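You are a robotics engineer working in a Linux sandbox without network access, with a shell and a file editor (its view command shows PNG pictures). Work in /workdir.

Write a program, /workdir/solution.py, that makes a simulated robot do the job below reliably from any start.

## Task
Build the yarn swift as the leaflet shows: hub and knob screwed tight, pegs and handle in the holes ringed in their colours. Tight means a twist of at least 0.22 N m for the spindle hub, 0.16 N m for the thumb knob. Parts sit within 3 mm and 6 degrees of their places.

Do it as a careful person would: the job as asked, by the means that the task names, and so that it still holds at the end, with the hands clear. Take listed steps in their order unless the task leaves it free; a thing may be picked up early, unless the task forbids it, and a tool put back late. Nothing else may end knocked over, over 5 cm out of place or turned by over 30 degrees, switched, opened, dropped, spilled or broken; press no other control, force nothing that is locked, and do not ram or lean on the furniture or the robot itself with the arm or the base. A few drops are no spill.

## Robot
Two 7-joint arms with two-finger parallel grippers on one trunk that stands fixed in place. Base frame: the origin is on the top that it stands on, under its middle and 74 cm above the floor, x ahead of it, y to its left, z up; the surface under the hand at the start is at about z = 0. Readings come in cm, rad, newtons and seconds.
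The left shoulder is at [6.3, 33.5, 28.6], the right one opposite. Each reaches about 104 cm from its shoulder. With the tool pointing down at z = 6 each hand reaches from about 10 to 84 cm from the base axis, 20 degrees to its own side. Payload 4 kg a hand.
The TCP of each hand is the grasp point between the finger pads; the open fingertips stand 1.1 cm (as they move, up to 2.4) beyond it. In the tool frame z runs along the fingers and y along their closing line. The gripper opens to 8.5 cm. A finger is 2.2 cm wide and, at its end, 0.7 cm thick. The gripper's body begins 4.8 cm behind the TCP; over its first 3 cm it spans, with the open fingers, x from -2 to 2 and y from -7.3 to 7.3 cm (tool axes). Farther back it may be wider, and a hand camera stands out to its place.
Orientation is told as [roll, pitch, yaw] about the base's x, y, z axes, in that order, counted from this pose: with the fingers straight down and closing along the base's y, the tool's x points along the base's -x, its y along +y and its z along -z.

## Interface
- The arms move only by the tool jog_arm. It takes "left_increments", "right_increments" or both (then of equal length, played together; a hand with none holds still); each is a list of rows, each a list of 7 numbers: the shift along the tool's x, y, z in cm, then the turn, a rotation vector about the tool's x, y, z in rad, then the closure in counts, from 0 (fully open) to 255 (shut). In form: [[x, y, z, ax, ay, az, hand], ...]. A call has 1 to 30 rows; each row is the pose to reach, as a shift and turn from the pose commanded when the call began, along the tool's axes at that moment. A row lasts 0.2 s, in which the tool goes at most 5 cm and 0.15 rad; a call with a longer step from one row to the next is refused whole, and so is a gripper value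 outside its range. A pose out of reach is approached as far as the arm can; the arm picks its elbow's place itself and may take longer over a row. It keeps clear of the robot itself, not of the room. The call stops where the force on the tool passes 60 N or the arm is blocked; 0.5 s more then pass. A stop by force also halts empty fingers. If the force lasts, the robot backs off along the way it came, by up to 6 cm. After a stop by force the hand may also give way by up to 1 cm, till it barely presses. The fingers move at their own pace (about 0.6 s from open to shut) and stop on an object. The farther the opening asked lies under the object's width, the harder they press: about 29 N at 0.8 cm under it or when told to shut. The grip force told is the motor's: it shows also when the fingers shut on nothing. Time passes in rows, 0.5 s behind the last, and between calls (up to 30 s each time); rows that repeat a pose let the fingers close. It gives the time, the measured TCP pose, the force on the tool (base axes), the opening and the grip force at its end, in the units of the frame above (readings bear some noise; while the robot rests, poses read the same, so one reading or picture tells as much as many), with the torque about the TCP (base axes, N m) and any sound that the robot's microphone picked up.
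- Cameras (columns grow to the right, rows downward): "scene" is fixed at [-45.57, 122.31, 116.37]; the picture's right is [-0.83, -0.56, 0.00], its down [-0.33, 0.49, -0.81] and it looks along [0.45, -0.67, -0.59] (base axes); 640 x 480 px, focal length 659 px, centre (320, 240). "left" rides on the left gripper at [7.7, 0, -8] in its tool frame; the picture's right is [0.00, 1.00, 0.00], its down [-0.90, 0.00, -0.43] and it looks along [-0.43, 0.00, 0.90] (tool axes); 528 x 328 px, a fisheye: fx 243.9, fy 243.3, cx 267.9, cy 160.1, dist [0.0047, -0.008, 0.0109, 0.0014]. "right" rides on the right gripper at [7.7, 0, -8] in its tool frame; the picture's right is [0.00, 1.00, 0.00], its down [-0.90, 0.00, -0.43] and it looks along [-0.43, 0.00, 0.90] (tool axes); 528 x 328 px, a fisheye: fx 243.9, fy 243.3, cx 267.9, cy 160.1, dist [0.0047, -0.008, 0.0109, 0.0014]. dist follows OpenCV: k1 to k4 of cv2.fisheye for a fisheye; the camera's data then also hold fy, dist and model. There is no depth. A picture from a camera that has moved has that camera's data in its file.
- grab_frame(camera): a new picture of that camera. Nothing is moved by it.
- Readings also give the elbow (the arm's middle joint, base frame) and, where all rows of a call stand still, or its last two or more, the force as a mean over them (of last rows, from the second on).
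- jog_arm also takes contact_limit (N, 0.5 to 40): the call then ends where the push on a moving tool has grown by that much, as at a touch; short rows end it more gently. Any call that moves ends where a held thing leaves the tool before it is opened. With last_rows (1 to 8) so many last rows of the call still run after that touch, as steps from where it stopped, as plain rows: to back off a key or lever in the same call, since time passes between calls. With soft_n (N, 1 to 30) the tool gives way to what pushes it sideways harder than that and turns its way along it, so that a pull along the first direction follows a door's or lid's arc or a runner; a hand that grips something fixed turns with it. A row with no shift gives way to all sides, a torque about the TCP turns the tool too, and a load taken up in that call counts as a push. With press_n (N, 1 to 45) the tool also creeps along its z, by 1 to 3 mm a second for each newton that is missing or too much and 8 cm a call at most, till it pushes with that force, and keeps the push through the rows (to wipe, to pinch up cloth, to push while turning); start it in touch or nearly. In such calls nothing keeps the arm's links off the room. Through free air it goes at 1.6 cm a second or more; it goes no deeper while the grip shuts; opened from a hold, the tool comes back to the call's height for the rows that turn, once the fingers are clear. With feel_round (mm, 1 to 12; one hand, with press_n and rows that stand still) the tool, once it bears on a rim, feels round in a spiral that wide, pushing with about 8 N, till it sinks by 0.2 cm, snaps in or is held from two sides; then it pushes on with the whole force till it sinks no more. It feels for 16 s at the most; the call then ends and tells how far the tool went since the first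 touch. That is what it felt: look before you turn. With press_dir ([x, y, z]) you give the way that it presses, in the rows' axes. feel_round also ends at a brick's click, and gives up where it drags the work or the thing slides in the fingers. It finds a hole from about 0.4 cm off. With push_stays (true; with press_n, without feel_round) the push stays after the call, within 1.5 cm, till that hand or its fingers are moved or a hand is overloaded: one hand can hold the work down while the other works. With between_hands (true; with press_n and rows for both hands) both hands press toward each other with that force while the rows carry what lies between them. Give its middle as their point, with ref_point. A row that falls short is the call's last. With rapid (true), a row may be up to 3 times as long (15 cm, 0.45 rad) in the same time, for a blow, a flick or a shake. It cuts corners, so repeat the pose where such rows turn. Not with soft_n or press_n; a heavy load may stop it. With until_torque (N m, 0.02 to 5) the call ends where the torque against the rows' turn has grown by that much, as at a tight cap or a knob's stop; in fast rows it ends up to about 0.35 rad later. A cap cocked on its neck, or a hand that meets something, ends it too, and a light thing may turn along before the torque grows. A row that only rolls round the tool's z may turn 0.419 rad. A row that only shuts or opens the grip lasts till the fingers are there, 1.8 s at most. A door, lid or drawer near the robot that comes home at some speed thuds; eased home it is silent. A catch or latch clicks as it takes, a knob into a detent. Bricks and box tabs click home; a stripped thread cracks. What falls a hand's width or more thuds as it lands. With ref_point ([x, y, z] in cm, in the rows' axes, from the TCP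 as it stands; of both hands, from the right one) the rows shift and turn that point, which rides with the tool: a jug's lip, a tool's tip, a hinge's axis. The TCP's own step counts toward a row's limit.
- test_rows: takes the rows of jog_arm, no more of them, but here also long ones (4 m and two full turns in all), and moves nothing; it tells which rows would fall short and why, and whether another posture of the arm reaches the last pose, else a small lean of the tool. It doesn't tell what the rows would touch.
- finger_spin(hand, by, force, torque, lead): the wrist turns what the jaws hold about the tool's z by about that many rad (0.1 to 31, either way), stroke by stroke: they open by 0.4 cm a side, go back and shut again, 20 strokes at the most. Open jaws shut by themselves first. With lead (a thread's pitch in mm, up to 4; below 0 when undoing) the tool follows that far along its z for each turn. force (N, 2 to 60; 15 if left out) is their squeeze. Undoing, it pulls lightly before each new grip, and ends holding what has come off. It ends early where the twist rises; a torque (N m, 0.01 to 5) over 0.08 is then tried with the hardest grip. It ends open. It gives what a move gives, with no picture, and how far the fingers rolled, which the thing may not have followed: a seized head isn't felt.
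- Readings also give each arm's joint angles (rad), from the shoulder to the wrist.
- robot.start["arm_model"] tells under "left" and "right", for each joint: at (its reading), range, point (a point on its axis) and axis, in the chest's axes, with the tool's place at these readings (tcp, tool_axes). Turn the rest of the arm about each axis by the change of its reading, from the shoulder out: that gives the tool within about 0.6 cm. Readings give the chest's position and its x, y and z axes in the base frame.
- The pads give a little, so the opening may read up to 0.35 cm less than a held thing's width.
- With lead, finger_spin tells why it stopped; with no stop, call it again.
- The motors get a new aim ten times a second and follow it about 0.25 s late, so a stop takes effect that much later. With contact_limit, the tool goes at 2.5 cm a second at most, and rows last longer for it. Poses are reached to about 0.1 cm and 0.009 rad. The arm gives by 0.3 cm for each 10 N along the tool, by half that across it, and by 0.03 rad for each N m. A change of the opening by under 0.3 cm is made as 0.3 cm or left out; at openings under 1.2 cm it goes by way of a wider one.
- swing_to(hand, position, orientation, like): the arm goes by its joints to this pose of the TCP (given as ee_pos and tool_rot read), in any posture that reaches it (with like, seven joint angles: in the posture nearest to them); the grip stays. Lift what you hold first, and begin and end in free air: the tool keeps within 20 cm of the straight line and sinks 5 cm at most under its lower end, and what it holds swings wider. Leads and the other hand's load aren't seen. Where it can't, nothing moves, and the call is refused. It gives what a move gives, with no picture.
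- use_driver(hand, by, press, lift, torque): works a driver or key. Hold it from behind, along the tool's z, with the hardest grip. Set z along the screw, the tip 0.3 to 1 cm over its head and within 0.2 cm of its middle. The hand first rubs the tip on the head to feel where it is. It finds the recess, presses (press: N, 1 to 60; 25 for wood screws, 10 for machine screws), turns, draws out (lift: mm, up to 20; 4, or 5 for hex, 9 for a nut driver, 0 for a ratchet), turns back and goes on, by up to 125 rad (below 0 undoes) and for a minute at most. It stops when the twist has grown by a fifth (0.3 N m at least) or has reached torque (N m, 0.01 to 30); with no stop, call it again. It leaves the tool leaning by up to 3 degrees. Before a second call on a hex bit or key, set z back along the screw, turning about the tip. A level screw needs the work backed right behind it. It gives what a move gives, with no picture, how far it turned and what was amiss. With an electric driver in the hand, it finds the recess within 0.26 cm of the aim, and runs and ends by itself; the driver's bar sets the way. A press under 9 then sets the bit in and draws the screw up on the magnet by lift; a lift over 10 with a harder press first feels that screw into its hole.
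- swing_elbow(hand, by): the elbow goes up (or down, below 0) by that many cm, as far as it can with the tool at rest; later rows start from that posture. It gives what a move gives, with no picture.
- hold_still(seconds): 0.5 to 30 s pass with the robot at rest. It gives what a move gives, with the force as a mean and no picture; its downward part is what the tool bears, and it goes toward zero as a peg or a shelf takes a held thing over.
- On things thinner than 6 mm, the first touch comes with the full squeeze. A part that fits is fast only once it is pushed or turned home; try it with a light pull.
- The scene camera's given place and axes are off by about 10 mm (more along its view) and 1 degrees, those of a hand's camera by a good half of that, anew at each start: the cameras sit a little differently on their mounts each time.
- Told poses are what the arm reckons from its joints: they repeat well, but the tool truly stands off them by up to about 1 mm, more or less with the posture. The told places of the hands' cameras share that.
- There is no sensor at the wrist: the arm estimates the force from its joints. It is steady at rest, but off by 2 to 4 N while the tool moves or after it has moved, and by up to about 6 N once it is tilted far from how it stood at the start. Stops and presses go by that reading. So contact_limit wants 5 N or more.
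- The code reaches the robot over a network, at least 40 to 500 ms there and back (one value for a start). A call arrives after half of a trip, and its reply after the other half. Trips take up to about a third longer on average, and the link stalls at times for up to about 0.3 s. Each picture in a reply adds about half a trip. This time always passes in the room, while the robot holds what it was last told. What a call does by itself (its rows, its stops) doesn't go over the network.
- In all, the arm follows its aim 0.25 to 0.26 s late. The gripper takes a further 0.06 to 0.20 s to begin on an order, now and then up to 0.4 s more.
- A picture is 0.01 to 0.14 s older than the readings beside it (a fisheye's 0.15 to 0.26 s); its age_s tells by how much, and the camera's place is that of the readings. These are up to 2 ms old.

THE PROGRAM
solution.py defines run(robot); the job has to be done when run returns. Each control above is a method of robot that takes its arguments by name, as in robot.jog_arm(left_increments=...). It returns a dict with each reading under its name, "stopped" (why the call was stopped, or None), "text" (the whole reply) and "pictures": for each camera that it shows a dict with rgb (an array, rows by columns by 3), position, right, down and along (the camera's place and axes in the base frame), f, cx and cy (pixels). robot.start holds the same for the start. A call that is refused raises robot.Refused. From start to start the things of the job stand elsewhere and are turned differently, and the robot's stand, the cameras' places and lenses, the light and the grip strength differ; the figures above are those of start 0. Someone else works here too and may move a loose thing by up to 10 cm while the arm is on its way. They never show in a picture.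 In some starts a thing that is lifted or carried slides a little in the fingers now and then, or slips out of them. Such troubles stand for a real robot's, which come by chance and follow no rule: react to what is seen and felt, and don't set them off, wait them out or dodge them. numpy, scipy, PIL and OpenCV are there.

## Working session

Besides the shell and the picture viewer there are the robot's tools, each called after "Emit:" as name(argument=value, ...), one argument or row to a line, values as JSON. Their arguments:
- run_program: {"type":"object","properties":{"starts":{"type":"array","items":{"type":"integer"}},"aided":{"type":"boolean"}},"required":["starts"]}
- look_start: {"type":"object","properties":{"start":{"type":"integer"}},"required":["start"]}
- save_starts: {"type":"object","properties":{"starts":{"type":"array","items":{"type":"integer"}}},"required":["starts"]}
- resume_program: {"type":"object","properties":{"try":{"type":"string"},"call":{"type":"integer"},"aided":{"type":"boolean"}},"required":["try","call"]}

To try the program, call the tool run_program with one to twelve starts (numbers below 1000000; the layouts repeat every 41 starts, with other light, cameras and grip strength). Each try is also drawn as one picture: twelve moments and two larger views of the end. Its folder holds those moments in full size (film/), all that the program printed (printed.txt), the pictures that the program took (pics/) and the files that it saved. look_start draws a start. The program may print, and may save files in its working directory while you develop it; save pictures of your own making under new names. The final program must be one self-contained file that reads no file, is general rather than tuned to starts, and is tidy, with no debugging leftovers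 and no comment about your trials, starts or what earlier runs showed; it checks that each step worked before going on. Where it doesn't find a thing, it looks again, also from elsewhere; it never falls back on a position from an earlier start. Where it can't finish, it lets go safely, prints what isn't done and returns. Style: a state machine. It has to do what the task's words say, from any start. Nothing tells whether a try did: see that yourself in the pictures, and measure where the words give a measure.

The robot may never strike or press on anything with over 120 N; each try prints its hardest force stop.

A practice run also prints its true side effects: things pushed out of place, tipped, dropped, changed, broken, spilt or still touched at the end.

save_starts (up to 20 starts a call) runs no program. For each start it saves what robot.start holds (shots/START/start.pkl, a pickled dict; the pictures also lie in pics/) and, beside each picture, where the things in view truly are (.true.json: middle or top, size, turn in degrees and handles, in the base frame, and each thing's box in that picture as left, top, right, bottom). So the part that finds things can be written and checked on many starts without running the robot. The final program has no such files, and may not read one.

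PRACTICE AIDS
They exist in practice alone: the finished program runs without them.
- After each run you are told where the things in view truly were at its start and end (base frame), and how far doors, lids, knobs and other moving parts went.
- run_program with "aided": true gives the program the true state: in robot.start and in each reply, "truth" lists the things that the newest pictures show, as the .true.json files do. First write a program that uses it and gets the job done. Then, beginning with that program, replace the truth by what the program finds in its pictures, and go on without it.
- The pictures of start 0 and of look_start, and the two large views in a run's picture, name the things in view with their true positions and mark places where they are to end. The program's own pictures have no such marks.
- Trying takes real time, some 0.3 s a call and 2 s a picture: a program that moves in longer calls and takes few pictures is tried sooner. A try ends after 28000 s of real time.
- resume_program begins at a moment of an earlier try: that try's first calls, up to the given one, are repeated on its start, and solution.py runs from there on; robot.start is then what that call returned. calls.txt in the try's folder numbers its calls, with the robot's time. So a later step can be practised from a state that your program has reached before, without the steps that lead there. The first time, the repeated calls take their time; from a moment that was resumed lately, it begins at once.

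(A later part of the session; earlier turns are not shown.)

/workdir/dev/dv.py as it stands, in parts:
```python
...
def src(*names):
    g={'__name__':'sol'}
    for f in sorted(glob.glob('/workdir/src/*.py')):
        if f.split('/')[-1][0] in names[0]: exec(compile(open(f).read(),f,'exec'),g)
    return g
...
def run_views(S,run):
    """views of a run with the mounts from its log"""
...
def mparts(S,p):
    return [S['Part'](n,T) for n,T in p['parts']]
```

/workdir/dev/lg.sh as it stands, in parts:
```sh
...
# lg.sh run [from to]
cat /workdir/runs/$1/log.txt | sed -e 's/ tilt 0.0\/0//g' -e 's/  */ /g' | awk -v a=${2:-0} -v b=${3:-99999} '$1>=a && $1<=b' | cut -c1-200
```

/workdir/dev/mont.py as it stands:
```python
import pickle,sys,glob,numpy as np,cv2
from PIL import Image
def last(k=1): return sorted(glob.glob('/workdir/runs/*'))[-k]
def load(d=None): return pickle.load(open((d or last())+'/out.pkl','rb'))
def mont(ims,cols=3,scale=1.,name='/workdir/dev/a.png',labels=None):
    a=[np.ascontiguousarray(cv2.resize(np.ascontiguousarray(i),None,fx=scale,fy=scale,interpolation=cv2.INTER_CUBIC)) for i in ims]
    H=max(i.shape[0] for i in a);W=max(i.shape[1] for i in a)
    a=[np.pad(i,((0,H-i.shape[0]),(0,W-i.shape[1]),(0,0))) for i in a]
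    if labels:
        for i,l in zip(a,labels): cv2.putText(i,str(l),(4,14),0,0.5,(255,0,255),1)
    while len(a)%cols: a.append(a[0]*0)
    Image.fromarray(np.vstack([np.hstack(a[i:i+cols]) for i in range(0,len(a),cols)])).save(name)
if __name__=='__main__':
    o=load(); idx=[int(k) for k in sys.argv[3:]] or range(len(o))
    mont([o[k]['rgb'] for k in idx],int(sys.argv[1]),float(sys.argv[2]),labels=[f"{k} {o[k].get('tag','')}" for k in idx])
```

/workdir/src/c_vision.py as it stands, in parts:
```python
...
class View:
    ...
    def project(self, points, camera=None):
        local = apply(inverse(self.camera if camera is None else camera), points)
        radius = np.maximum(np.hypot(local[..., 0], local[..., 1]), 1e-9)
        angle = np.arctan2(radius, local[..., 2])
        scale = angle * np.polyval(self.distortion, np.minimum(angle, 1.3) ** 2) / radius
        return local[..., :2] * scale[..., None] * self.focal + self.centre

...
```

```bash
cd /workdir; awk '/PLAN winding handle/{f=1} f' runs/029_start5/log.txt | cut -c1-230 | head -120
```

```text
 982.1 PLAN winding handle
 982.1    saved, call 482 real 1662.02
 982.1    try winding handle right 1.03 from [ 0.04 26.25  5.29  3.1  -0.26 -0.  ] to [ 1.25 63.95 12.69  0.84 -0.26 -0.  ] open 4.0 True True
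 982.1 PICK winding handle
 989.1 confirm winding handle matched 1.0 like 0.85 sight 0.79 moved [0.01 0.04] [winding [-0.09 -0.01 -0.05]  tilt 0.0/0]
 994.6    grasp off [ 0.   -0.03 -0.04]
 997.8 CARRY winding handle
1008.2 INSERT winding handle
1008.2    hold 1.79 1.79 slid [ 0.03  0.08 -0.01] 0.32 [winding [-0.21  0.02  0.01]  tilt 0.3/0]
1008.2    swift matched 0.82 like 0.86 [studded [-0.32 -0.12 -0.05] y-0.5 tilt 0.0/0] [lower [-0.4   0.01  0.  ] y-0.8 tilt 0.0/0] [upper [-0.4  0.   0. ] y-0.3 tilt 0.0/0]
1011.0    swift matched 0.71 like 0.86 [studded [-0.32 -0.13 -0.05] y-0.2 tilt 0.0/0] [lower [-0.4  0.   0. ] y-0.9 tilt 0.0/0] [upper [-0.4 -0.   0. ] y-0.4 tilt 0.0/0]
1013.2    over [-0.06  0.01  1.56]
1015.4    plugged 0.1 sag 0.68 [ 1.1 -0.3  5.4] [winding [-0.15  0.06  0.  ]  tilt 0.3/0]
1018.7    hold 1.79 1.79 slid [-0.   -0.01 -0.01] 0.06 [winding [-0.21 -0.01  0.07]  tilt 0.1/0]
1018.7    swift matched 0.82 like 0.86 [studded [-0.33 -0.1  -0.05] y0.0 tilt 0.0/0] [lower [-0.4   0.03  0.  ] y-0.6 tilt 0.0/0] [upper [-0.4   0.03  0.  ] y-1.0 tilt 0.0/0]
1021.5    swift matched 0.71 like 0.9 [studded [-0.34 -0.08 -0.05] y-0.1 tilt 0.0/0] [lower [-0.41  0.04  0.  ] y-0.7 tilt 0.0/0] [upper [-0.41  0.04  0.  ] y-1.2 tilt 0.0/0]
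1023.8    over [-0.05  0.06  1.65]
1026.0    plugged 0.11 sag 0.71 [ 1.  -0.2  6.7] [winding [-0.16 -0.    0.01]  tilt 0.0/0]
1029.4    hold 1.79 1.79 slid [-0.01  0.02 -0.02] 0.02 [winding [-0.15  0.03  0.09]  tilt 0.0/0]
1029.4    swift matched 0.82 like 0.86 [studded [-0.33 -0.11 -0.05] y0.1 tilt 0.0/0] [lower [-0.41  0.02  0.  ] y-0.6 tilt 0.0/0] [upper [-0.4   0.01  0.  ] y-1.1 tilt 0.0/0]
1032.2    swift matched 0.7 like 0.87 [studded [-0.35 -0.1  -0.05] y-0.1 tilt 0.0/0] [lower [-0.42  0.03  0.  ] y-0.7 tilt 0.0/0] [upper [-0.42  0.02  0.  ] y-1.2 tilt 0.0/0]
1032.2    swift matched 0.7 like 0.87 [studded [-0.35 -0.1  -0.05] y-0.2 tilt 0.0/0] [lower [-0.42  0.03  0.  ] y-0.7 tilt 0.0/0] [upper [-0.42  0.02  0.  ] y-1.2 tilt 0.0/0]
1034.9    over [-0.02  0.02  1.6 ]
1037.1    plugged 0.12 sag 0.71 [1.3 0.4 4.2] [winding [-0.17  0.05  0.02]  tilt 0.0/0]
1040.4    hold 1.79 1.79 slid [0.03 0.   0.02] 0.06 [winding [-0.15 -0.01  0.01]  tilt 0.1/0]
1040.4    swift matched 0.81 like 0.86 [studded [-0.32 -0.12 -0.05] y0.1 tilt 0.0/0] [lower [-0.4   0.01  0.  ] y-0.7 tilt 0.0/0] [upper [-0.39 -0.    0.  ] y-1.1 tilt 0.0/0]
1043.2    swift matched 0.73 like 0.92 [studded [-0.36 -0.08 -0.05] y0.3 tilt 0.0/0] [lower [-0.43  0.05  0.  ] y-0.8 tilt 0.0/0] [upper [-0.42  0.04  0.  ] y-1.2 tilt 0.0/0]
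1045.4    over [-0.04 -0.01  1.63]
1047.6    plugged 0.11 sag 0.68 [ 0.5 -0.1  6. ] [winding [-0.12  0.03  0.01]  tilt 0.1/0]
1050.9    hold 1.79 1.79 slid [-0.    0.01 -0.01] -0.07 [winding [-0.16 -0.01  0.01]  tilt 0.0/0]
1050.9    swift matched 0.83 like 0.86 [studded [-0.33 -0.12 -0.05] y0.1 tilt 0.0/0] [lower [-0.4   0.01  0.  ] y-0.8 tilt 0.0/0] [upper [-0.39 -0.    0.  ] y-1.1 tilt 0.0/0]
1053.7    swift matched 0.73 like 0.87 [studded [-0.38 -0.11 -0.05] y0.1 tilt 0.0/0] [lower [-0.45  0.02  0.  ] y-0.9 tilt 0.0/0] [upper [-0.44  0.    0.  ] y-1.3 tilt 0.0/0]
1056.0    over [-0.01  0.01  1.57]
1058.2    plugged 0.13 sag 0.71 [-0.2  1.3  4.5] [winding [-0.15  0.02  0.03]  tilt 0.1/0]
1061.5 TROUBLE INSERT the winding handle doesn't go into its place
1061.5 RECOVER winding handle
1064.5 CARRY winding handle
1068.0 SET_DOWN winding handle
1068.0    hold 1.77 1.77 slid [-0.   -0.02 -0.01] -0.02 [winding [-0.14 -0.04  0.03]  tilt 0.3/1]
1073.0    set down 0.04
1076.4 confirm winding handle matched 1.0 like 0.85 sight 0.79 moved [-0.06  0.03] [winding [-0.19  0.01 -0.05]  tilt 0.0/0]
1076.4 PLAN winding handle
1076.4    saved, call 538 real 1812.75
1076.4 SEARCH winding handle
1091.5    swift matched 0.87 like 0.88 [studded [-0.09 -0.11 -0.05] y-0.5 tilt 0.0/0] [lower [-0.16  0.01  0.  ] y-0.8 tilt 0.0/0] [upper [-0.14  0.    0.  ] y-1.0 tilt 0.0/0]
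1091.5 PLAN winding handle
1091.5    saved, call 548 real 1830.37
1091.5    try winding handle right 0.26 from [ 1.04 63.64  5.09  4.45 -0.   -0.  ] to [ 1.26 64.05 12.49  4.24 -0.    0.  ] open 4.0 True True
1091.5 PICK winding handle
1097.4 confirm winding handle matched 1.0 like 0.82 sight 0.68 moved [0.02 0.01] [winding [-0.17  0.02 -0.05]  tilt 0.0/0]
1102.5    grasp off [ 0.05  0.   -0.02]
1105.7 CARRY winding handle
1109.1 INSERT winding handle
1109.1    hold 1.85 1.85 slid [-0.02 -0.07 -0.04] 0.45 [winding [-0.17  0.02  0.02]  tilt 0.6/0]
1109.1    swift matched 0.79 like 0.88 [studded [-0.31 -0.09 -0.05] y-1.6 tilt 0.0/0] [lower [-0.38  0.04  0.  ] y-0.9 tilt 0.0/0] [upper [-0.37  0.02  0.  ] y-0.9 tilt 0.0/0]
1112.0    swift matched 0.72 like 0.84 [studded [-0.29 -0.14 -0.05] y-1.8 tilt 0.0/0] [lower [-0.37 -0.01  0.  ] y-0.9 tilt 0.0/0] [upper [-0.35 -0.03  0.  ] y-0.9 tilt 0.0/0]
1114.2    over [0.   0.01 1.56]
1116.4    plugged 0.08 sag 0.31 [1.  0.2 4.1] [winding [-0.13  0.05 -0.02]  tilt 0.2/1]
1116.4 CHECK winding handle
1120.5    swift matched 0.84 like 0.89 [studded [-0.29 -0.1  -0.05] y-1.7 tilt 0.0/0] [lower [-0.37  0.03  0.  ] y-0.9 tilt 0.0/0] [upper [-0.35  0.01  0.  ] y0.0 tilt 0.0/0]
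1120.5    sits winding handle [-0.   -0.01  1.23] matched 1.0 like 0.85 0.7 [winding [-0.17  0.03 -0.02]  tilt 0.1/0]
1120.5 TROUBLE CHECK the winding handle sits 1.2 cm too high
1120.5 RECOVER winding handle
1122.1 SEARCH winding handle
1136.5    swift matched 0.87 like 0.91 [studded [-0.11 -0.11 -0.05] y-0.6 tilt 0.0/0] [lower [-0.18  0.02  0.  ] y-0.8 tilt 0.0/0] [upper [-0.16  0.    0.  ] y-0.2 tilt 0.0/0]
1136.5 PLAN winding handle
1136.5    saved, call 579 real 1891.27
1136.5    try winding handle right 0.81 from [ 1.26 63.65 13.92  3.19  0.26  0.  ] to [ 1.26 63.74 12.69  3.19  0.26  0.  ] open 4.0 True True
1136.5 PICK winding handle
1144.3 confirm winding handle matched 0.95 like 0.85 sight 0.55 moved [-0.    0.02] [winding [-0.18  0.05 -0.02]  tilt 0.1/0]
1149.6    grasp off [ 0.06  0.   -0.07]
1152.8 CARRY winding handle
1154.9 INSERT winding handle
1154.9    hold 1.85 1.85 slid [-0.02 -0.08 -0.05] -0.1 [winding [-0.09 -0.01  0.01]  tilt 0.0/1]
1154.9    swift matched 0.71 like 0.86 [studded [-0.29 -0.15 -0.05] y-0.7 tilt 0.0/0] [lower [-0.37 -0.03  0.  ] y-0.3 tilt 0.0/0] [upper [-0.34 -0.05  0.  ] y0.0 tilt 0.0/0]
1157.7    swift matched 0.76 like 0.89 [studded [-0.33 -0.11 -0.05] y-0.8 tilt 0.0/0] [lower [-0.41  0.01  0.  ] y-0.6 tilt 0.0/0] [upper [-0.39 -0.    0.  ] y-0.2 tilt 0.0/0]
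1159.9    over [-0.03  0.02  1.68]
1162.1    plugged 0.08 sag 0.38 [0.8 0.5 5. ] [winding [-0.18  0.01 -0.02]  tilt 0.1/1]
1165.3    hold 1.85 1.85 slid [-0.01  0.01 -0.04] -0.11 [winding [-0.11  0.06  0.12]  tilt 0.1/1]
1165.3    swift matched 0.7 like 0.82 [studded [-0.32 -0.19 -0.05] y-0.7 tilt 0.0/0] [lower [-0.4  -0.07  0.  ] y-0.3 tilt 0.0/0] [upper [-0.38 -0.08  0.  ] y-1.0 tilt 0.0/0]
1165.3    swift matched 0.7 like 0.82 [studded [-0.32 -0.2  -0.05] y-0.7 tilt 0.0/0] [lower [-0.4  -0.07  0.  ] y-0.3 tilt 0.0/0] [upper [-0.38 -0.09  0.  ] y-1.0 tilt 0.0/0]
1168.6    swift matched 0.75 like 0.94 [studded [-0.33 -0.1  -0.05] y-0.6 tilt 0.0/0] [lower [-0.41  0.02  0.  ] y-0.6 tilt 0.0/0] [upper [-0.39  0.01  0.  ] y-1.1 tilt 0.0/0]
1170.8    over [-0.01 -0.07  1.7 ]
1173.0    plugged 0.11 sag 0.37 [0.6 0.1 5.6] [winding [-0.1  -0.01  0.11]  tilt 0.1/0]
1176.4    hold 1.85 1.85 slid [ 0.03 -0.02 -0.01] 0.07 [winding [-0.14  0.01  0.11]  tilt 0.0/0]
1176.4    swift matched 0.66 like 0.86 [studded [-0.38 -0.14 -0.05] y-0.5 tilt 0.0/0] [lower [-0.46 -0.02  0.  ] y-0.4 tilt 0.0/0] [upper [-0.43 -0.03  0.  ] y-1.1 tilt 0.0/0]
1176.4    swift matched 0.66 like 0.86 [studded [-0.39 -0.14 -0.05] y-0.4 tilt 0.0/0] [lower [-0.46 -0.02  0.  ] y-0.4 tilt 0.0/0] [upper [-0.44 -0.03  0.  ] y-1.1 tilt 0.0/0]
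1179.6    swift matched 0.69 like 0.81 [studded [-0.34 -0.11 -0.05] y-0.3 tilt 0.0/0] [lower [-0.42  0.01  0.  ] y-0.5 tilt 0.0/0] [upper [-0.39  0.    0.  ] y-1.1 tilt 0.0/0]
1179.6    swift matched 0.69 like 0.81 [studded [-0.34 -0.11 -0.05] y-0.2 tilt 0.0/0] [lower [-0.42  0.01  0.  ] y-0.5 tilt 0.0/0] [upper [-0.39  0.    0.  ] y-1.1 tilt 0.0/0]
1182.2    over [-0.01  0.02  1.59]
1184.4    plugged 0.14 sag 0.36 [-0.5  1.1  6. ] [winding [-0.17  0.07  0.14]  tilt 0.2/0]
1187.8    hold 1.85 1.85 slid [ 0.    0.01 -0.03] -0.09 [winding [-0.15  0.07  0.13]  tilt 0.1/0]
1187.8    swift matched 0.68 like 0.87 [studded [-0.34 -0.18 -0.05] y-0.6 tilt 0.0/0] [lower [-0.41 -0.05  0.  ] y-0.1 tilt 0.0/0] [upper [-0.39 -0.06  0.  ] y-0.8 tilt 0.0/0]
1187.8    swift matched 0.67 like 0.87 [studded [-0.33 -0.18 -0.05] y-0.7 tilt 0.0/0] [lower [-0.41 -0.06  0.  ] y-0.1 tilt 0.0/0] [upper [-0.38 -0.06  0.  ] y-0.8 tilt 0.0/0]
1191.1    swift matched 0.76 like 0.94 [studded [-0.36 -0.11 -0.05] y-0.8 tilt 0.0/0] [lower [-0.44  0.01  0.  ] y-0.4 tilt 0.0/0] [upper [-0.41  0.01  0.  ] y-0.9 tilt 0.0/0]
1193.4    over [-0.05 -0.05  1.64]
1195.6    plugged 0.11 sag 0.34 [-1.1 -0.9  4.8] [winding [-0.13 -0.02  0.11]  tilt 0.3/0]
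1195.6 CHECK winding handle
1199.5    swift matched 0.86 like 0.86 [studded [-0.34 -0.1  -0.05] y-0.3 tilt 0.0/0] [lower [-0.42  0.03  0.  ] y-0.3 tilt 0.0/0] [upper [-0.39  0.02  0.  ] y-0.9 tilt 0.0/0]
1199.5    sits winding handle [ 0.    0.   -0.14] matched 0.81 like 0.85 0.55 [winding [-0.34 -0.45 -1.39]  tilt 0.1/0]
1199.5 BUILT winding handle
1199.5 PLAN 
1199.5    saved, call 620 real 2002.39
1199.5 INSPECT 
1210.7    swift matched 0.82 like 0.89 [studded [-0.12 -0.09 -0.05] y-0.6 tilt 0.0/0] [lower [-0.19  0.03  0.  ] y-0.6 tilt 0.0/0] [upper [-0.16  0.03  0.  ] y-0.9 tilt 0.0/0]
1210.7    inspect skein peg 0.83 0.6
1210.7    inspect skein peg 0.85 1.09
1210.7    inspect skein peg 0.84 1.12
1210.7    inspect skein peg 0.85 0.63
1210.7    inspect winding handle 0.31 0.67
1210.7 TROUBLE INSPECT something has come out of its hole
1210.7 RECOVER winding handle
1212.5 SEARCH winding handle
1225.2    sits winding handle [0.01 0.09 1.32] matched 0.87 like 0.57 1.56 [winding [-0.09 -0.25  0.07]  tilt 2.1/0]
1225.2 find fallen winding handle 0 0.0 False 
1225.2 find fallen winding handle 2.4 0.0 False 
1225.2 find fallen winding handle 8.7 0.83 [25.74 28.35 11.33] [winding [-0.06 -0.05  0.03]  tilt 1.6/0]
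1225.2    settle winding handle [0.0, 0.76]
1225.2    settled [25.73 28.35 11.33] [-0.    0.02  1.  ] [winding [-0.07 -0.05  0.03]  tilt 1.3/0]
1225.2 PLAN winding handle
```

```bash
cd /workdir; for s in 1 7 9 14 19 23; do echo == $s; awk '/PLAN winding handle/{f=1} f' runs/029_start$s/log.txt | grep -E "try|plugged|sits|TROUBLE|hold|askew|TURN" | sed -e 's/  */ /g' | cut -c1-150 | head -32; done
```

```text
== 1
 992.5 try winding handle right 0.03 from [ 0.52 30.62 5.09 2.89 0. 0. ] to [ 0.97 56.42 12.49 2.96 0. 0. ] open 4.0 True True
1010.6 hold 1.7 1.7 slid [ 0.05 -0.02 -0. ] 0.6 [winding [-0.02 0.06 -0.05] tilt 0.9/0]
1016.3 plugged -0.04 sag 0.14 [1.5 1.6 1.4] [winding [-0.08 0.04 -0.04] tilt 0.2/1]
1019.3 sits winding handle [-0. 0.01 -0.25] matched 0.88 like 0.85 0.7 [winding [-0.14 0.09 -0.2 ] tilt 0.2/0]
1028.7 askew -0.57
== 7
1069.2 try winding handle left 0.52 from [-1.32 44.26 5.09 2.63 0. 0. ] to [-1.11 35.49 12.49 2.68 0. 0. ] open 4.0 True True
1091.7 hold 1.85 1.85 slid [ 0.02 0.01 -0.05] 0.65 [winding [-0.05 -0.15 0.1 ] tilt 0.9/0]
1099.0 plugged 0.08 sag 0.64 [-1.5 0.4 3.6] [winding [-0.01 -0.21 0.08] tilt 0.3/1]
1102.4 hold 1.85 1.85 slid [ 0.02 -0. -0.02] 0.23 [winding [-0.05 -0.19 0.06] tilt 0.4/1]
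1110.1 plugged 0.16 sag 0.66 [0.5 0. 3.5] [winding [-0. -0.22 0.06] tilt 0.3/1]
1113.4 hold 1.85 1.85 slid [ 0.01 -0.01 -0.01] 0.05 [winding [ 0. -0.19 0.06] tilt 0.2/1]
1121.1 plugged 0.19 sag 0.66 [ 0.2 -0.5 2.4] [winding [-0.03 -0.18 0.09] tilt 0.2/1]
1124.4 hold 1.85 1.85 slid [-0.01 -0. -0.02] -0.05 [winding [-0.01 -0.17 0.07] tilt 0.3/1]
1131.8 plugged 0.14 sag 0.78 [ 0.7 -0.2 4.6] [winding [ 0.04 -0.12 0.14] tilt 0.3/1]
1135.2 hold 1.85 1.85 slid [ 0.02 -0.02 0. ] -0.01 [winding [ 0.04 -0.21 0.14] tilt 0.5/1]
1142.6 plugged 0.14 sag 0.73 [ 0.6 -0.6 4.8] [winding [ 0.05 -0.19 0.14] tilt 0.3/1]
1146.0 TROUBLE INSERT the winding handle doesn't go into its place
1152.5 hold 1.85 1.85 slid [-0. 0.01 -0.01] -0.22 [winding [ 0.05 -0.13 0.08] tilt 0.1/1]
1176.0 try winding handle left 0.07 from [-0.8 34.6 5.09 4.47 0. 0. ] to [-1.11 35.73 12.49 4.25 0. 0. ] open 4.0 True True
1193.9 hold 1.85 1.85 slid [ 0.03 0.12 -0.04] 0.97 [winding [ 0.03 -0.08 -0.03] tilt 1.0/0]
1201.3 plugged 0.01 sag -0.1 [ 1.2 -0.4 2.8] [winding [ 0.11 -0.18 0.01] tilt 0.3/1]
1205.3 sits winding handle [0. 0.01 0.09] matched 1.0 like 0.85 0.7 [winding [ 0.17 -0.12 0.14] tilt 0.3/0]
1216.6 askew -2.59
1216.6 TURN_ARMS 
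1216.6 try lower arm left 0.74 from [-0.89 52.38 9.2 1.73 0. 0. ] to [-0.89 52.16 9.2 1.77 0. 0. ] open 4.8 True True
1246.5 askew 0.08
== 9
 902.0 try winding handle right 0.01 from [ 0.45 44.28 5.09 4. 0. 0. ] to [ 1.21 46.11 12.49 4.02 0. -0. ] open 4.0 True True
 920.3 hold 1.75 1.75 slid [ 0.01 0.01 -0.03] 0.51 [winding [-0.09 0.09 -0.01] tilt 0.4/0]
 925.9 plugged -0.03 sag 0.16 [-0.2 0.4 0.6] [winding [-0.07 0.07 0.07] tilt 0.1/1]
 929.0 sits winding handle [0.01 0.01 0.13] matched 0.83 like 0.85 0.68 [winding [-0.08 0. 0.18] tilt 0.2/0]
 938.0 askew -0.27
== 14
 908.9 try winding handle right 0.03 from [ 0.29 32.99 5.09 3.38 0. 0. ] to [ 0.97 61.63 12.49 3.48 0. 0. ] open 4.0 True True
 928.4 hold 1.73 1.73 slid [-0.03 0.1 -0.06] 0.29 [winding [0.04 0. 0.01] tilt 0.1/0]
 937.3 plugged 0.09 sag 0.69 [-1. 0.5 2.1] [winding [ 0.06 -0. 0.09] tilt 0.2/0]
 940.0 hold 1.85 1.85 slid [-0.03 0.03 -0.04] 0.25 [winding [0.12 0.08 0.05] tilt 0.2/1]
 949.1 plugged 0.06 sag 0.71 [-0.4 0.3 2.8] [winding [0.1 0.02 0.06] tilt 0.1/1]
 951.8 hold 1.85 1.85 slid [ 0.02 -0.02 0. ] 0.01 [winding [0.08 0.07 0.06] tilt 0.1/1]
 960.9 plugged 0.15 sag 0.78 [-1.8 0.2 5.8] [winding [0.14 0.05 0.05] tilt 0.2/1]
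 963.6 hold 1.8 1.8 slid [0.01 0.01 0.01] -0.09 [winding [0.08 0.02 0.14] tilt 0.1/1]
 977.8 plugged 0.13 sag 0.63 [ 0.8 -1. 7.1] [winding [0.14 0.04 0.13] tilt 0.1/1]
 980.5 hold 1.85 1.85 slid [-0.02 -0.02 -0.03] 0.1 [winding [0.04 0.1 0.16] tilt 0.1/1]
 986.4 plugged 0.17 sag 0.61 [1.2 0.3 4.3] [winding [0.1 0.13 0.17] tilt 0.2/1]
 989.1 TROUBLE INSERT the winding handle doesn't go into its place
 995.0 hold 1.85 1.85 slid [ 0. -0.02 -0.01] -0.03 [winding [0.03 0.1 0.09] tilt 0.2/1]
1013.8 try winding handle right 0.19 from [ 1. 29.72 5.09 1.09 0. -0. ] to [ 0.6 28.01 12.49 1.24 -0. 0. ] open 4.0 True True
1028.8 hold 1.85 1.85 slid [ 0.08 -0.05 0.02] 0.64 [winding [ 0.13 -0.06 0.07] tilt 0.9/0]
1034.5 plugged 0.16 sag 0.66 [-1.1 1.6 4.2] [winding [ 0.04 -0.03 0.06] tilt 0.5/1]
1037.2 hold 1.85 1.85 slid [-0. -0.01 -0.02] 0.07 [winding [ 0.11 -0.03 0.13] tilt 0.3/1]
1043.4 plugged 0.18 sag -0.37 [-0.2 -0.5 2.8] [winding [ 0.07 -0.03 0.08] tilt 0.2/1]
1046.2 sits winding handle [0. 0. 0.] matched 0.0 like 0.0 0.71 [winding [-3.99 18.66 8.95] tilt 0.0/90]
1046.2 TROUBLE CHECK the winding handle isn't in its place
1059.4 sits winding handle [0. 0. 0.] matched 0.0 like 0.0 1.28 [winding [-4.02 18.65 8.95] tilt 0.0/90]
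1059.4 TROUBLE PLAN found no way to take the winding handle
1075.5 try winding handle right 8.14 from [-0.14 27.79 2.51 5.07 -0. -0. ] to [-0.18 46.03 2.51 2.49 0. -0. ] open 4.0 True True
1104.7 hold 1.61 1.61 slid [ 0.15 -0.03 -0.05] -0.52 [winding [ 0.1 -0.04 -0.02] tilt 89.9/90]
1116.0 try winding handle left 1.7 from [-1.02 86.06 2.59 3.33 0.79 -0. ] to [-1.16 54.66 12.01 1.11 -0.79 0. ] open 4.0 True True
1153.1 hold 1.75 1.75 slid [ 0.05 0.02 -0.08] 0.15 [winding [ 0.09 -0.06 0.01] tilt 0.3/0]
1159.0 plugged 0.09 sag 0.69 [0.6 1. 4.1] [winding [ 0.03 -0.03 -0.01] tilt 0.3/1]
1161.7 hold 1.76 1.76 slid [0.02 0.06 0. ] -0.13 [winding [ 0.06 -0.02 0.05] tilt 0.1/0]
1167.7 plugged 0.1 sag 0.77 [0.6 0.3 1.9] [winding [0.04 0.05 0. ] tilt 0.2/0]
1170.4 hold 1.79 1.79 slid [-0.01 -0.01 -0.03] -0.16 [winding [0.02 0.01 0.11] tilt 0.3/0]
1176.4 plugged 0.13 sag 0.71 [ 0.2 -0.8 2.3] [winding [0.01 0.02 0.04] tilt 0.3/0]
1179.2 hold 1.81 1.81 slid [ 0.01 -0.01 0.01] -0.18 [winding [ 0.02 -0.04 0.03] tilt 0.2/1]
== 19
1129.4 try winding handle left 0.73 from [-1.34 69.33 5.29 3.43 0.26 0. ] to [-1.38 43.92 12.69 2.42 0.26 0. ] open 4.0 True True
1149.9 hold 1.82 1.82 slid [-0.01 -0.04 -0.03] -0.2 [winding [0.08 0. 0.09] tilt 0.3/0]
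1156.4 plugged 0.04 sag -0.17 [-0.6 2.8 -0.1] [winding [ 0.07 -0.01 0.04] tilt 0.3/0]
1160.1 sits winding handle [-0.01 0. -0.29] matched 1.0 like 0.83 0.54 [winding [ 0.14 0.01 -0.24] tilt 0.3/0]
1170.5 askew 1.22
== 23
 988.1 try winding handle right 0.0 from [ 0.95 37.24 5.09 2.45 0. 0. ] to [ 1.22 28.39 12.49 2.45 0. 0. ] open 4.0 True True
1004.5 hold 1.83 1.83 slid [ 0.03 0.03 -0.03] 0.8 [winding [-0.12 -0.02 0.04] tilt 0.7/0]
1010.9 plugged 0.04 sag -0.23 [0.9 1.9 0.5] [winding [-0.1 -0.12 0.04] tilt 0.4/1]
1014.6 sits winding handle [ 0.01 -0.02 0.18] matched 1.0 like 0.85 0.7 [winding [-0.04 0.05 0.23] tilt 0.5/0]
1024.4 askew 2.5
```

```bash
cd /workdir; for s in 1 5 7 9 14 19 23; do echo == $s; grep -E "plugged.*skein|sits skein|lowered|felt" runs/029_start$s/log.txt | sed -e 's/  */ /g' | cut -c1-110; done
```

```text
== 1
 166.9 lowered -0.04 [2.5 1.7 0. ]
 241.3 lowered -0.14 [ 0.1 -0.1 1.5]
 499.5 lowered -0.02 [1.1 1.3 1.3]
 550.8 lowered 3.1 [-1.2 2.1 -0.7]
 556.7 felt -0.03 [-0.01 0.01]
 585.0 lowered 1.93 [ 2.2 2.8 -0.5]
 596.1 felt -0.06 [-0.75 0.01]
 634.3 lowered -0.02 [ 1.1 -1.1 1.4]
 659.7 lowered 0.06 [0.1 0.3 0.2]
 892.0 plugged 0.01 sag 0.06 [ 1.8 2.3 -0.1] [skein [ 0. 0.08 -0.04] tilt 0.2/0]
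 895.0 sits skein peg [ 0. 0. -0.11] matched 1.0 like 0.82 0.71 [skein [ 0.02 -0.01 -0.11] tilt 0.1/0]
 920.3 plugged -0.06 sag 0.06 [1.4 1.2 1. ] [skein [-0.03 0.04 -0.11] tilt 0.1/1]
 923.1 sits skein peg [ 0. 0. -0.09] matched 1.0 like 0.85 0.71 [skein [-0.04 0. -0.09] tilt 0.1/0]
 962.1 plugged -0.05 sag -0.02 [1.4 2.2 2.3] [skein [ 0. 0.15 -0.1 ] tilt 0.2/0]
 965.1 sits skein peg [ 0. 0. -0.12] matched 1.0 like 0.84 0.64 [skein [-0.03 0.13 -0.12] tilt 0.1/0]
 989.5 plugged -0.0 sag -0.01 [1.1 0.1 1.4] [skein [-0.01 0.15 -0.05] tilt 0.5/0]
 992.5 sits skein peg [ 0. -0. 0.01] matched 1.0 like 0.84 0.63 [skein [0.02 0.11 0.01] tilt 0.2/0]
== 5
 136.2 lowered -0.05 [ 0.3 -0.7 2.2]
 228.3 lowered -0.15 [-0.4 -0.7 2.6]
 466.2 lowered -0.03 [-1.6 0.8 2.6]
 499.4 lowered 3.15 [-1.7 0.6 0.4]
 510.7 felt -0.13 [-0.27 0.37]
 553.1 lowered 1.97 [0. 0.2 1.3]
 558.2 felt -0.06 [-0.06 -0.21]
 600.3 lowered -0.1 [ 0.1 -0.3 2.3]
 630.8 lowered -0.0 [-1.9 0.6 2.3]
 870.9 plugged 0.05 sag 0.02 [-0.5 0.8 1.6] [skein [ 0.03 -0.07 0. ] tilt 0.0/0]
 874.9 sits skein peg [-0. -0. -0.04] matched 1.0 like 0.85 0.64 [skein [ 0.07 -0.09 -0.04] tilt 0.2/0]
 903.0 plugged -0.04 sag 0.02 [-1.6 0. 2.8] [skein [ 0.08 -0.11 -0.09] tilt 0.5/1]
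 907.0 sits skein peg [ 0. 0. -0.] matched 1.0 like 0.84 0.64 [skein [ 0.03 -0.12 -0. ] tilt 0.1/0]
 945.0 plugged -0.03 sag 0.01 [1.4 0.7 1.8] [skein [-0.07 0.02 0.02] tilt 0.4/0]
 949.1 sits skein peg [ 0. -0. 0.01] matched 0.97 like 0.82 0.62 [skein [-0.12 0.05 0.01] tilt 0.1/0]
 978.1 plugged -0.07 sag 0.0 [1.1 0.9 1.5] [skein [-0.15 -0.01 -0.02] tilt 0.2/0]
 982.1 sits skein peg [ 0. 0. -0.01] matched 1.0 like 0.85 0.63 [skein [-0.08 -0. -0.01] tilt 0.1/0]
== 7
 190.4 lowered -0.08 [0.6 0.8 1. ]
 260.3 lowered -0.16 [-0.6 -1.3 2.2]
 488.9 lowered 5.33 [0.5 1.8 3.3]
 499.2 felt 0.4 [-0.2 -0.38]
 516.6 felt 0.34 [ 0.25 -0.29]
 566.8 lowered 3.06 [-1.1 0.1 -2.8]
 573.2 felt -0.09 [-0.17 -0.03]
 605.0 lowered 1.96 [-1.6 1.4 -1.2]
 612.7 felt 0.01 [-0.31 -0.05]
 687.2 lowered 2.25 [-1.8 1.9 -1.9]
 692.4 felt 0.26 [ 0.05 -0.13]
 702.3 felt 0.24 [ 0.12 -0.62]
 733.8 lowered -0.04 [0.1 2.3 1.1]
 965.5 plugged 0.05 sag 0.01 [-0.8 0.6 2.2] [skein [0.04 0.05 0. ] tilt 0.1/0]
 969.7 sits skein peg [-0. 0. 0.04] matched 1.0 like 0.85 0.63 [skein [0.02 0.15 0.04] tilt 0.1/0]
 997.0 plugged -0.08 sag 0.1 [-0.2 1.7 0.5] [skein [-0.02 0.05 -0.03] tilt 0.2/0]
1000.8 sits skein peg [-0. -0. -0.05] matched 0.97 like 0.83 0.73 [skein [ 0. 0.08 -0.05] tilt 0.1/0]
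1029.5 plugged -0.07 sag -0.03 [-1.4 1.7 -0.6] [skein [ 0.01 0.07 -0.02] tilt 0.5/1]
1033.5 sits skein peg [-0. 0. -0.01] matched 1.0 like 0.83 0.64 [skein [-0.04 0.07 -0.01] tilt 0.3/0]
1059.2 plugged -0.03 sag 0.01 [-1.4 0. -1.3] [skein [0.02 0.05 0.02] tilt 0.3/1]
1063.1 sits skein peg [-0. 0. 0.04] matched 1.0 like 0.85 0.64 [skein [0.03 0.06 0.04] tilt 0.1/0]
== 9
 125.0 lowered -0.05 [-0.4 -0.1 0.1]
 204.1 lowered 0.31 [-1. 0.1 -1.6]
 221.5 felt -0.18 [0.19 0.1 ]
 422.0 lowered 0.01 [-0.1 0. -0.7]
 464.0 lowered 0.04 [-1.2 -0.9 -1.2]
 536.5 lowered 0.0 [-1.4 -1. -0.4]
 573.2 lowered -0.05 [-0.2 -1.1 -0.2]
 597.1 lowered 0.01 [0.5 0.3 0.5]
 812.4 plugged -0.03 sag 0.0 [-1. -0.4 -0.3] [skein [-0.07 0.06 0.02] tilt 0.0/0]
 815.5 sits skein peg [-0. -0. 0.01] matched 1.0 like 0.85 0.62 [skein [-0.05 0.06 0.01] tilt 0.2/0]
 841.0 plugged -0.08 sag -0.01 [-1.2 0.5 2. ] [skein [-0.05 0.05 -0.03] tilt 0.0/1]
 844.0 sits skein peg [-0. 0. 0.03] matched 1.0 like 0.85 0.62 [skein [-0.08 0.13 0.03] tilt 0.0/0]
 872.0 plugged -0.05 sag -0.16 [-0.5 -0.4 1.5] [skein [-0.08 0.07 0. ] tilt 0.3/1]
 875.1 sits skein peg [-0. 0. 0.01] matched 1.0 like 0.84 0.63 [skein [-0.04 0.08 0.01] tilt 0.1/0]
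 898.9 plugged -0.05 sag 0.06 [-1. -0.1 -0.5] [skein [-0.05 0.06 0. ] tilt 0.3/0]
 902.0 sits skein peg [ 0. 0. -0.] matched 0.9 like 0.85 0.61 [skein [-0.07 0.16 -0. ] tilt 0.2/0]
== 14
 151.0 lowered 2.46 [-1.2 0.6 -0.7]
 169.7 felt -0.14 [ 0.22 -0.28]
 192.4 lowered -0.05 [-1.4 0. 1.8]
 413.2 lowered 4.81 [-0.7 1.3 -0.5]
 418.4 felt 0.02 [ 0.07 -0. ]
 487.8 lowered 3.14 [-1.8 2.2 0.4]
 491.9 felt -0.01 [-0.01 -0.08]
 519.4 lowered 2.02 [-2.4 3.2 -2.9]
 537.8 felt -0.29 [-1.35 -0.4 ]
 575.0 lowered 0.01 [0.2 0.8 1.3]
 599.1 lowered 0.03 [0.1 0. 1. ]
 817.3 plugged -0.06 sag -0.04 [-1.1 0.3 2.1] [skein [ 0.11 0.05 -0.01] tilt 0.2/0]
 820.4 sits skein peg [ 0. 0. -0.] matched 1.0 like 0.81 0.66 [skein [ 0.1 0. -0. ] tilt 0.1/0]
 845.6 plugged 0.0 sag -0.01 [-1.1 0.6 0.1] [skein [ 0.09 0.02 -0.05] tilt 0.4/0]
 848.7 sits skein peg [0. 0. 0.01] matched 1.0 like 0.85 0.63 [skein [0.12 0.03 0.01] tilt 0.1/0]
 876.7 plugged -0.09 sag -0.04 [0.1 0.6 1.8] [skein [0.07 0.08 0.06] tilt 0.4/0]
 880.0 sits skein peg [-0. -0. -0.01] matched 0.95 like 0.84 0.73 [skein [ 0.03 0.07 -0.01] tilt 0.1/0]
 905.8 plugged -0.02 sag -0.01 [0.8 0.8 1.8] [skein [0.15 0.03 0.03] tilt 0.1/0]
 908.9 sits skein peg [-0. 0. 0.01] matched 1.0 like 0.83 0.73 [skein [0.17 0.01 0.01] tilt 0.1/0]
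== 19
 148.3 lowered 2.56 [ 0.2 -0.4 0.1]
 153.4 felt 1.43 [-0.03 0.1 ]
 158.7 felt 0.73 [0.25 0.25]
 168.8 lowered 0.09 [-0.8 -0.6 0.7]
 274.5 lowered -0.05 [1.2 0.2 1.4]
 546.7 lowered 0.01 [0.2 2.9 1.2]
 630.1 lowered 0.06 [ 0.7 1.4 -2.2]
 672.9 lowered 0.2 [ 1.7 0.2 -0.3]
 712.2 lowered -0.03 [1. 0.8 2. ]
 751.4 lowered 0.03 [-0.1 0.6 1.7]
1043.9 plugged 0.04 sag 0.11 [ 0.7 1.9 -0.1] [skein [ 0.1 -0.03 -0.01] tilt 0.2/1]
1047.4 sits skein peg [ 0. 0. -0.01] matched 0.94 like 0.84 0.65 [skein [ 0.04 0.01 -0.01] tilt 0.0/0]
1071.0 plugged 0.04 sag -0.07 [0.7 1.9 0.3] [skein [ 0.04 -0.07 -0.01] tilt 0.3/0]
1074.5 sits skein peg [ 0. 0. -0.02] matched 0.94 like 0.85 0.63 [skein [ 0.01 0.06 -0.02] tilt 0.1/0]
1097.1 plugged -0.01 sag -0.08 [-0.2 2.3 0.7] [skein [ 0.07 0.02 -0.06] tilt 0.2/0]
1100.6 sits skein peg [ 0. 0. -0.03] matched 1.0 like 0.85 0.62 [skein [ 0.1 0. -0.03] tilt 0.0/0]
1125.9 plugged 0.02 sag 0.03 [-0.5 0.7 2.3] [skein [ 0.06 -0.01 -0.03] tilt 0.2/0]
1129.4 sits skein peg [ 0. -0. -0.08] matched 1.0 like 0.85 0.64 [skein [ 0.02 -0.01 -0.08] tilt 0.0/0]
== 23
 127.0 lowered 0.03 [-0.5 -0.4 7.6]
 212.2 lowered -0.16 [-0.7 -1.1 0.9]
 465.4 lowered 4.93 [0.1 0.1 1.2]
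 478.7 felt 0.1 [-0.69 0.08]
 520.4 lowered 0.05 [0.4 0.5 0.9]
 548.4 lowered 2.07 [-0.6 1.7 -2.3]
 567.9 felt 0.03 [0.06 0.27]
 599.7 lowered 1.84 [-0.6 -0.6 0.5]
 603.2 felt 0.74 [ 0.12 -0. ]
 609.5 felt 0.0 [-0.11 0.22]
 636.6 lowered 0.07 [-0.1 -0.8 -0.1]
 886.3 plugged -0.06 sag -0.03 [ 0.7 -1.7 -0.2] [skein [ 0.17 -0.06 -0.01] tilt 0.1/0]
 890.1 sits skein peg [0. 0. 0.03] matched 1.0 like 0.84 0.63 [skein [ 0.16 -0.05 0.03] tilt 0.2/0]
 923.0 plugged -0.0 sag -0.03 [1.6 2.5 0.8] [skein [ 0. -0.02 0.15] tilt 0.3/1]
 926.2 sits skein peg [-0. 0. 0.01] matched 1.0 like 0.85 0.66 [skein [-0.05 -0.08 0.01] tilt 0.2/0]
 953.4 plugged 0.0 sag -0.12 [0.3 1.5 1.1] [skein [ 0. 0.01 -0.05] tilt 0.3/0]
 956.6 sits skein peg [ 0. -0. 0.03] matched 1.0 like 0.84 0.65 [skein [-0.07 -0.03 0.03] tilt 0.2/0]
 984.8 plugged 0.0 sag -0.17 [0.1 1.8 1. ] [skein [-0.01 -0.02 -0.05] tilt 0.3/0]
 988.1 sits skein peg [ 0.01 -0. 0.01] matched 0.92 like 0.81 0.64 [skein [-0.02 -0.13 0.01] tilt 0.3/0]
```

```bash
cd /workdir/dev; cat dv.py; cat v2.py; cat v3.py; cat v1.py
```

```text
import sys,glob,pickle,json,time
sys.path.insert(0,'/workdir/dev')
from mont import mont,load
import numpy as np
np.set_printoptions(precision=3,suppress=True,linewidth=200)
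def src(*names):
    g={'__name__':'sol'}
    for f in sorted(glob.glob('/workdir/src/*.py')):
        if f.split('/')[-1][0] in names[0]: exec(compile(open(f).read(),f,'exec'),g)
    return g
def truths(o):
    T={}
    for p in o:
        for t in p['truth'] or []: T[(t['name'],tuple(t['centre']))]=t
    return list(T.values())
def tpose(S,t):
    n=t['name'].replace('yarn swift leaflet','leaflet'); sh=S['SHAPES'][n]
    yaw=np.radians(t['yaw'])+(np.pi/2 if n in('leaflet','peg block') else 0)
    R=S['turn']([0,0,yaw])
    if t['tilt']>45: R=R@S['turn']([0,np.pi/2,0])
    c=np.array(t['centre'],float)
    T=S['pose'](c-R@sh.middle,R)
    T[2,3]+=t['foot_top_z'][0]-S['apply'](T,sh.corners)[:,2].min()
    return n,T
class FH: pass
def views_of(S,o,tint_from=None):
    H={}
    for h in('left','right'):
        ps=[p for p in o if p['hand']==h]
        if not ps: continue
        f=FH(); f.side=h; f.correction=np.eye(4); M=[]
        for p in ps:
            st=p['st']; tool=S['pose'](st[h+'_ee_pos'],S['Rotation'].from_euler('xyz',st[h+'_tool_rot']).as_matrix()@S['TOOL_DOWN'])
            M.append(S['inverse'](tool)@S['camera_pose'](p))
        M=np.array(M); f.told_mount=S['pose'](M[:,:3,3].mean(0),S['Rotation'].from_matrix(M[:,:3,:3]).mean().as_matrix()); H[h]=f
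    V=[]
    for p in o:
        f=H[p['hand']]; f.opening=p['st'][p['hand']+'_width']; V.append(S['View'](p,f))
    for h,f in H.items(): f.table_tint=S['table_tint']([v for v in V if v.hand is f])
    for v in V: v.label()
    return V,H
COL=np.array([(90,130,220),(110,60,30),(240,170,100),(255,240,0),(0,170,0),(0,200,200),(255,0,0),(230,230,230),(0,0,0),(170,255,170),(255,0,255),(120,0,120),(0,0,0)],np.uint8)
import cv2
def overlay(v,outs,k=2):
    im=cv2.resize(v.rgb.astype(np.uint8),None,fx=k,fy=k,interpolation=cv2.INTER_CUBIC)
    for o in outs:
        if o.view is not v or not len(o.points): continue
        P=v.project(o.points@o.part.pose[:3,:3].T+o.part.pose[:3,3])
        for q,c in((o.found,(0,255,0)),(P,(255,0,255))):
            for a in ((q+.5)*k).astype(int):
                if 0<=a[0]<im.shape[1] and 0<=a[1]<im.shape[0]: im[a[1],a[0]]=c
    return im
import re
def run_views(S,run):
    """views of a run with the mounts from its log"""
    o=load('/workdir/runs/'+run); H={}
    log=open('/workdir/runs/'+run+'/log.txt').read()
    m=re.search(r'/workdir/runs/(\w+)/state_',log); first=o
    while m:
        first=load('/workdir/runs/'+m.group(1)); m=re.search(r'/workdir/runs/(\w+)/state_',open('/workdir/runs/'+m.group(1)+'/log.txt').read())
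    _,H=views_of(S,first[:6])
    for h,f in H.items():
        m=re.findall(r'mount %s \[(.*?)\] \[(.*?)\]'%h,log)
        if m: f.correction=S['pose'](np.array(m[-1][0].split(),float),S['turn'](np.radians(np.array(m[-1][1].split(),float))))
    def at(t):
        out=[]
        for p in o:
            if abs(p['t']-t)<0.06:
                f=H[p['hand']]; f.opening=p['st'][p['hand']+'_width']
                if 'correction' in p: f.correction=p['correction']
                v=S['View'](p,f).label(); v.p=p; out.append(v)
        return out
    return o,H,at
def tparts(S,p):
    out=[]
    for t in p['truth']:
        if t['name'].replace('yarn swift leaflet','leaflet') in S['SHAPES']:
            n,T=tpose(S,t); out.append(S['Part'](n,T))
    return out
def mparts(S,p):
    return [S['Part'](n,T) for n,T in p['parts']]
from dv import *
S=src('abcdefg'); o,H,at=run_views(S,sys.argv[1]); ims=[]
for t in map(float,sys.argv[3:]):
  for v in at(t):
    P=mparts(S,v.p); TP=[p for p in tparts(S,v.p) if sys.argv[2] in p.name]
    print([t_ for t_ in v.p['truth'] if sys.argv[2] in t_['name']])
    p=TP[0]; c=v.project(p.middle).astype(int); k=5; r=50
    outs=[S['Outline'](v,p,[q for q in P if q.name!=p.name],0.3)]
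    x0,y0=np.clip(c[0]-r,0,528-2*r),np.clip(c[1]-r,0,328-2*r)
    ims+=[cv2.resize(v.rgb.astype(np.uint8),None,fx=k,fy=k,interpolation=cv2.INTER_CUBIC)[y0*k:(y0+2*r)*k,x0*k:(x0+2*r)*k],overlay(v,outs,k)[y0*k:(y0+2*r)*k,x0*k:(x0+2*r)*k]]
mont(ims,4,0.75)
from dv import *
S=src('abcdefg'); o,H,at=run_views(S,sys.argv[1]); ims=[]
for t in map(float,sys.argv[3:]):
  for v in at(t):
    P=mparts(S,v.p); c=[p for p in P if sys.argv[2] in p.name]; p=min(c,key=lambda p:np.linalg.norm(p.middle-v.tool[:3,3]))
    px=v.project(p.cloud); k=4; cx=int(px[:,0].mean()); y0=int(np.clip(px[:,1].min()-15,0,328-200)); x0=int(np.clip(cx-45,0,528-90))
    O=S['Outline'](v,p,[q for q in P if q is not p],0.3)
    im=cv2.resize(v.rgb.astype(np.uint8),None,fx=k,fy=k,interpolation=cv2.INTER_CUBIC); im=np.clip(im*1.4,0,255).astype(np.uint8)
    for q,col in((O.found,(255,255,0)),(v.project(S['apply'](p.pose,O.points)),(255,0,255))):
        for a in ((q+.5)*k).astype(int): cv2.circle(im,tuple(map(int,a)),1,col,-1)
    ims+=[im[y0*k:(y0+200)*k,x0*k:(x0+90)*k]]
mont(ims,5,0.9)
from dv import *
S=src('abcdefg'); o,H,at=run_views(S,sys.argv[1]); ims=[]
for t in map(float,sys.argv[3:]):
  for v in at(t):
    P=mparts(S,v.p) if 'parts' in v.p else tparts(S,v.p)
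    outs=[S['Outline'](v,p,[q for q in P if q is not p],0.3) for p in P if sys.argv[2] in p.name]
    print(t,[(o_.part.name,len(o_.sought),len(o_.points),len(o_.matched())) for o_ in outs])
    ims+=[overlay(v,outs),cv2.resize(COL[v.labels],None,fx=2,fy=2,interpolation=0)]
mont(ims,2,0.75)
```

```bash
cd /workdir/dev; cat > v4.py <<'E'
"""v4.py k r  run:t ... : zoom on the step's hole with the model drawn"""
from dv import *
S=src('abcdefg'); ims=[]; k=int(sys.argv[1]); r=int(sys.argv[2]); cache={}
for a in sys.argv[3:]:
  run,t=a.split(':')
  if run not in cache: cache[run]=run_views(S,run)
  o,H,at=cache[run]
  for v in at(float(t)):
    P=mparts(S,v.p); arm=[p for p in P if p.name=='upper arm'][0]; c=v.project(S['apply'](arm.pose,np.array([18.5,0,2.2]))).astype(int)
    x0,y0=np.clip(c[0]-r,0,528-2*r),np.clip(c[1]-r,0,328-2*r)
    im=cv2.resize(v.rgb.astype(np.uint8),None,fx=k,fy=k,interpolation=cv2.INTER_CUBIC); raw=im.copy()
    an=np.linspace(0,6.28,40)
    for rad in(0.5,1.17):
        for q in ((v.project(S['apply'](arm.pose,np.c_[18.5+rad*np.cos(an),rad*np.sin(an),2.2+0*an]))+.5)*k).astype(int): cv2.circle(im,tuple(map(int,q)),1,(0,255,255),-1)
    ims+=[i[y0*k:(y0+2*r)*k,x0*k:(x0+2*r)*k] for i in (raw,im)]
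mont(ims,4,1)
E
python3 v4.py 4 45 029_start5:1008.2 029_start5:1011.0 029_start5:1015.4 029_start5:1116.4 029_start14:937.3 029_start7:1099.0
```

```text
(no output)
```

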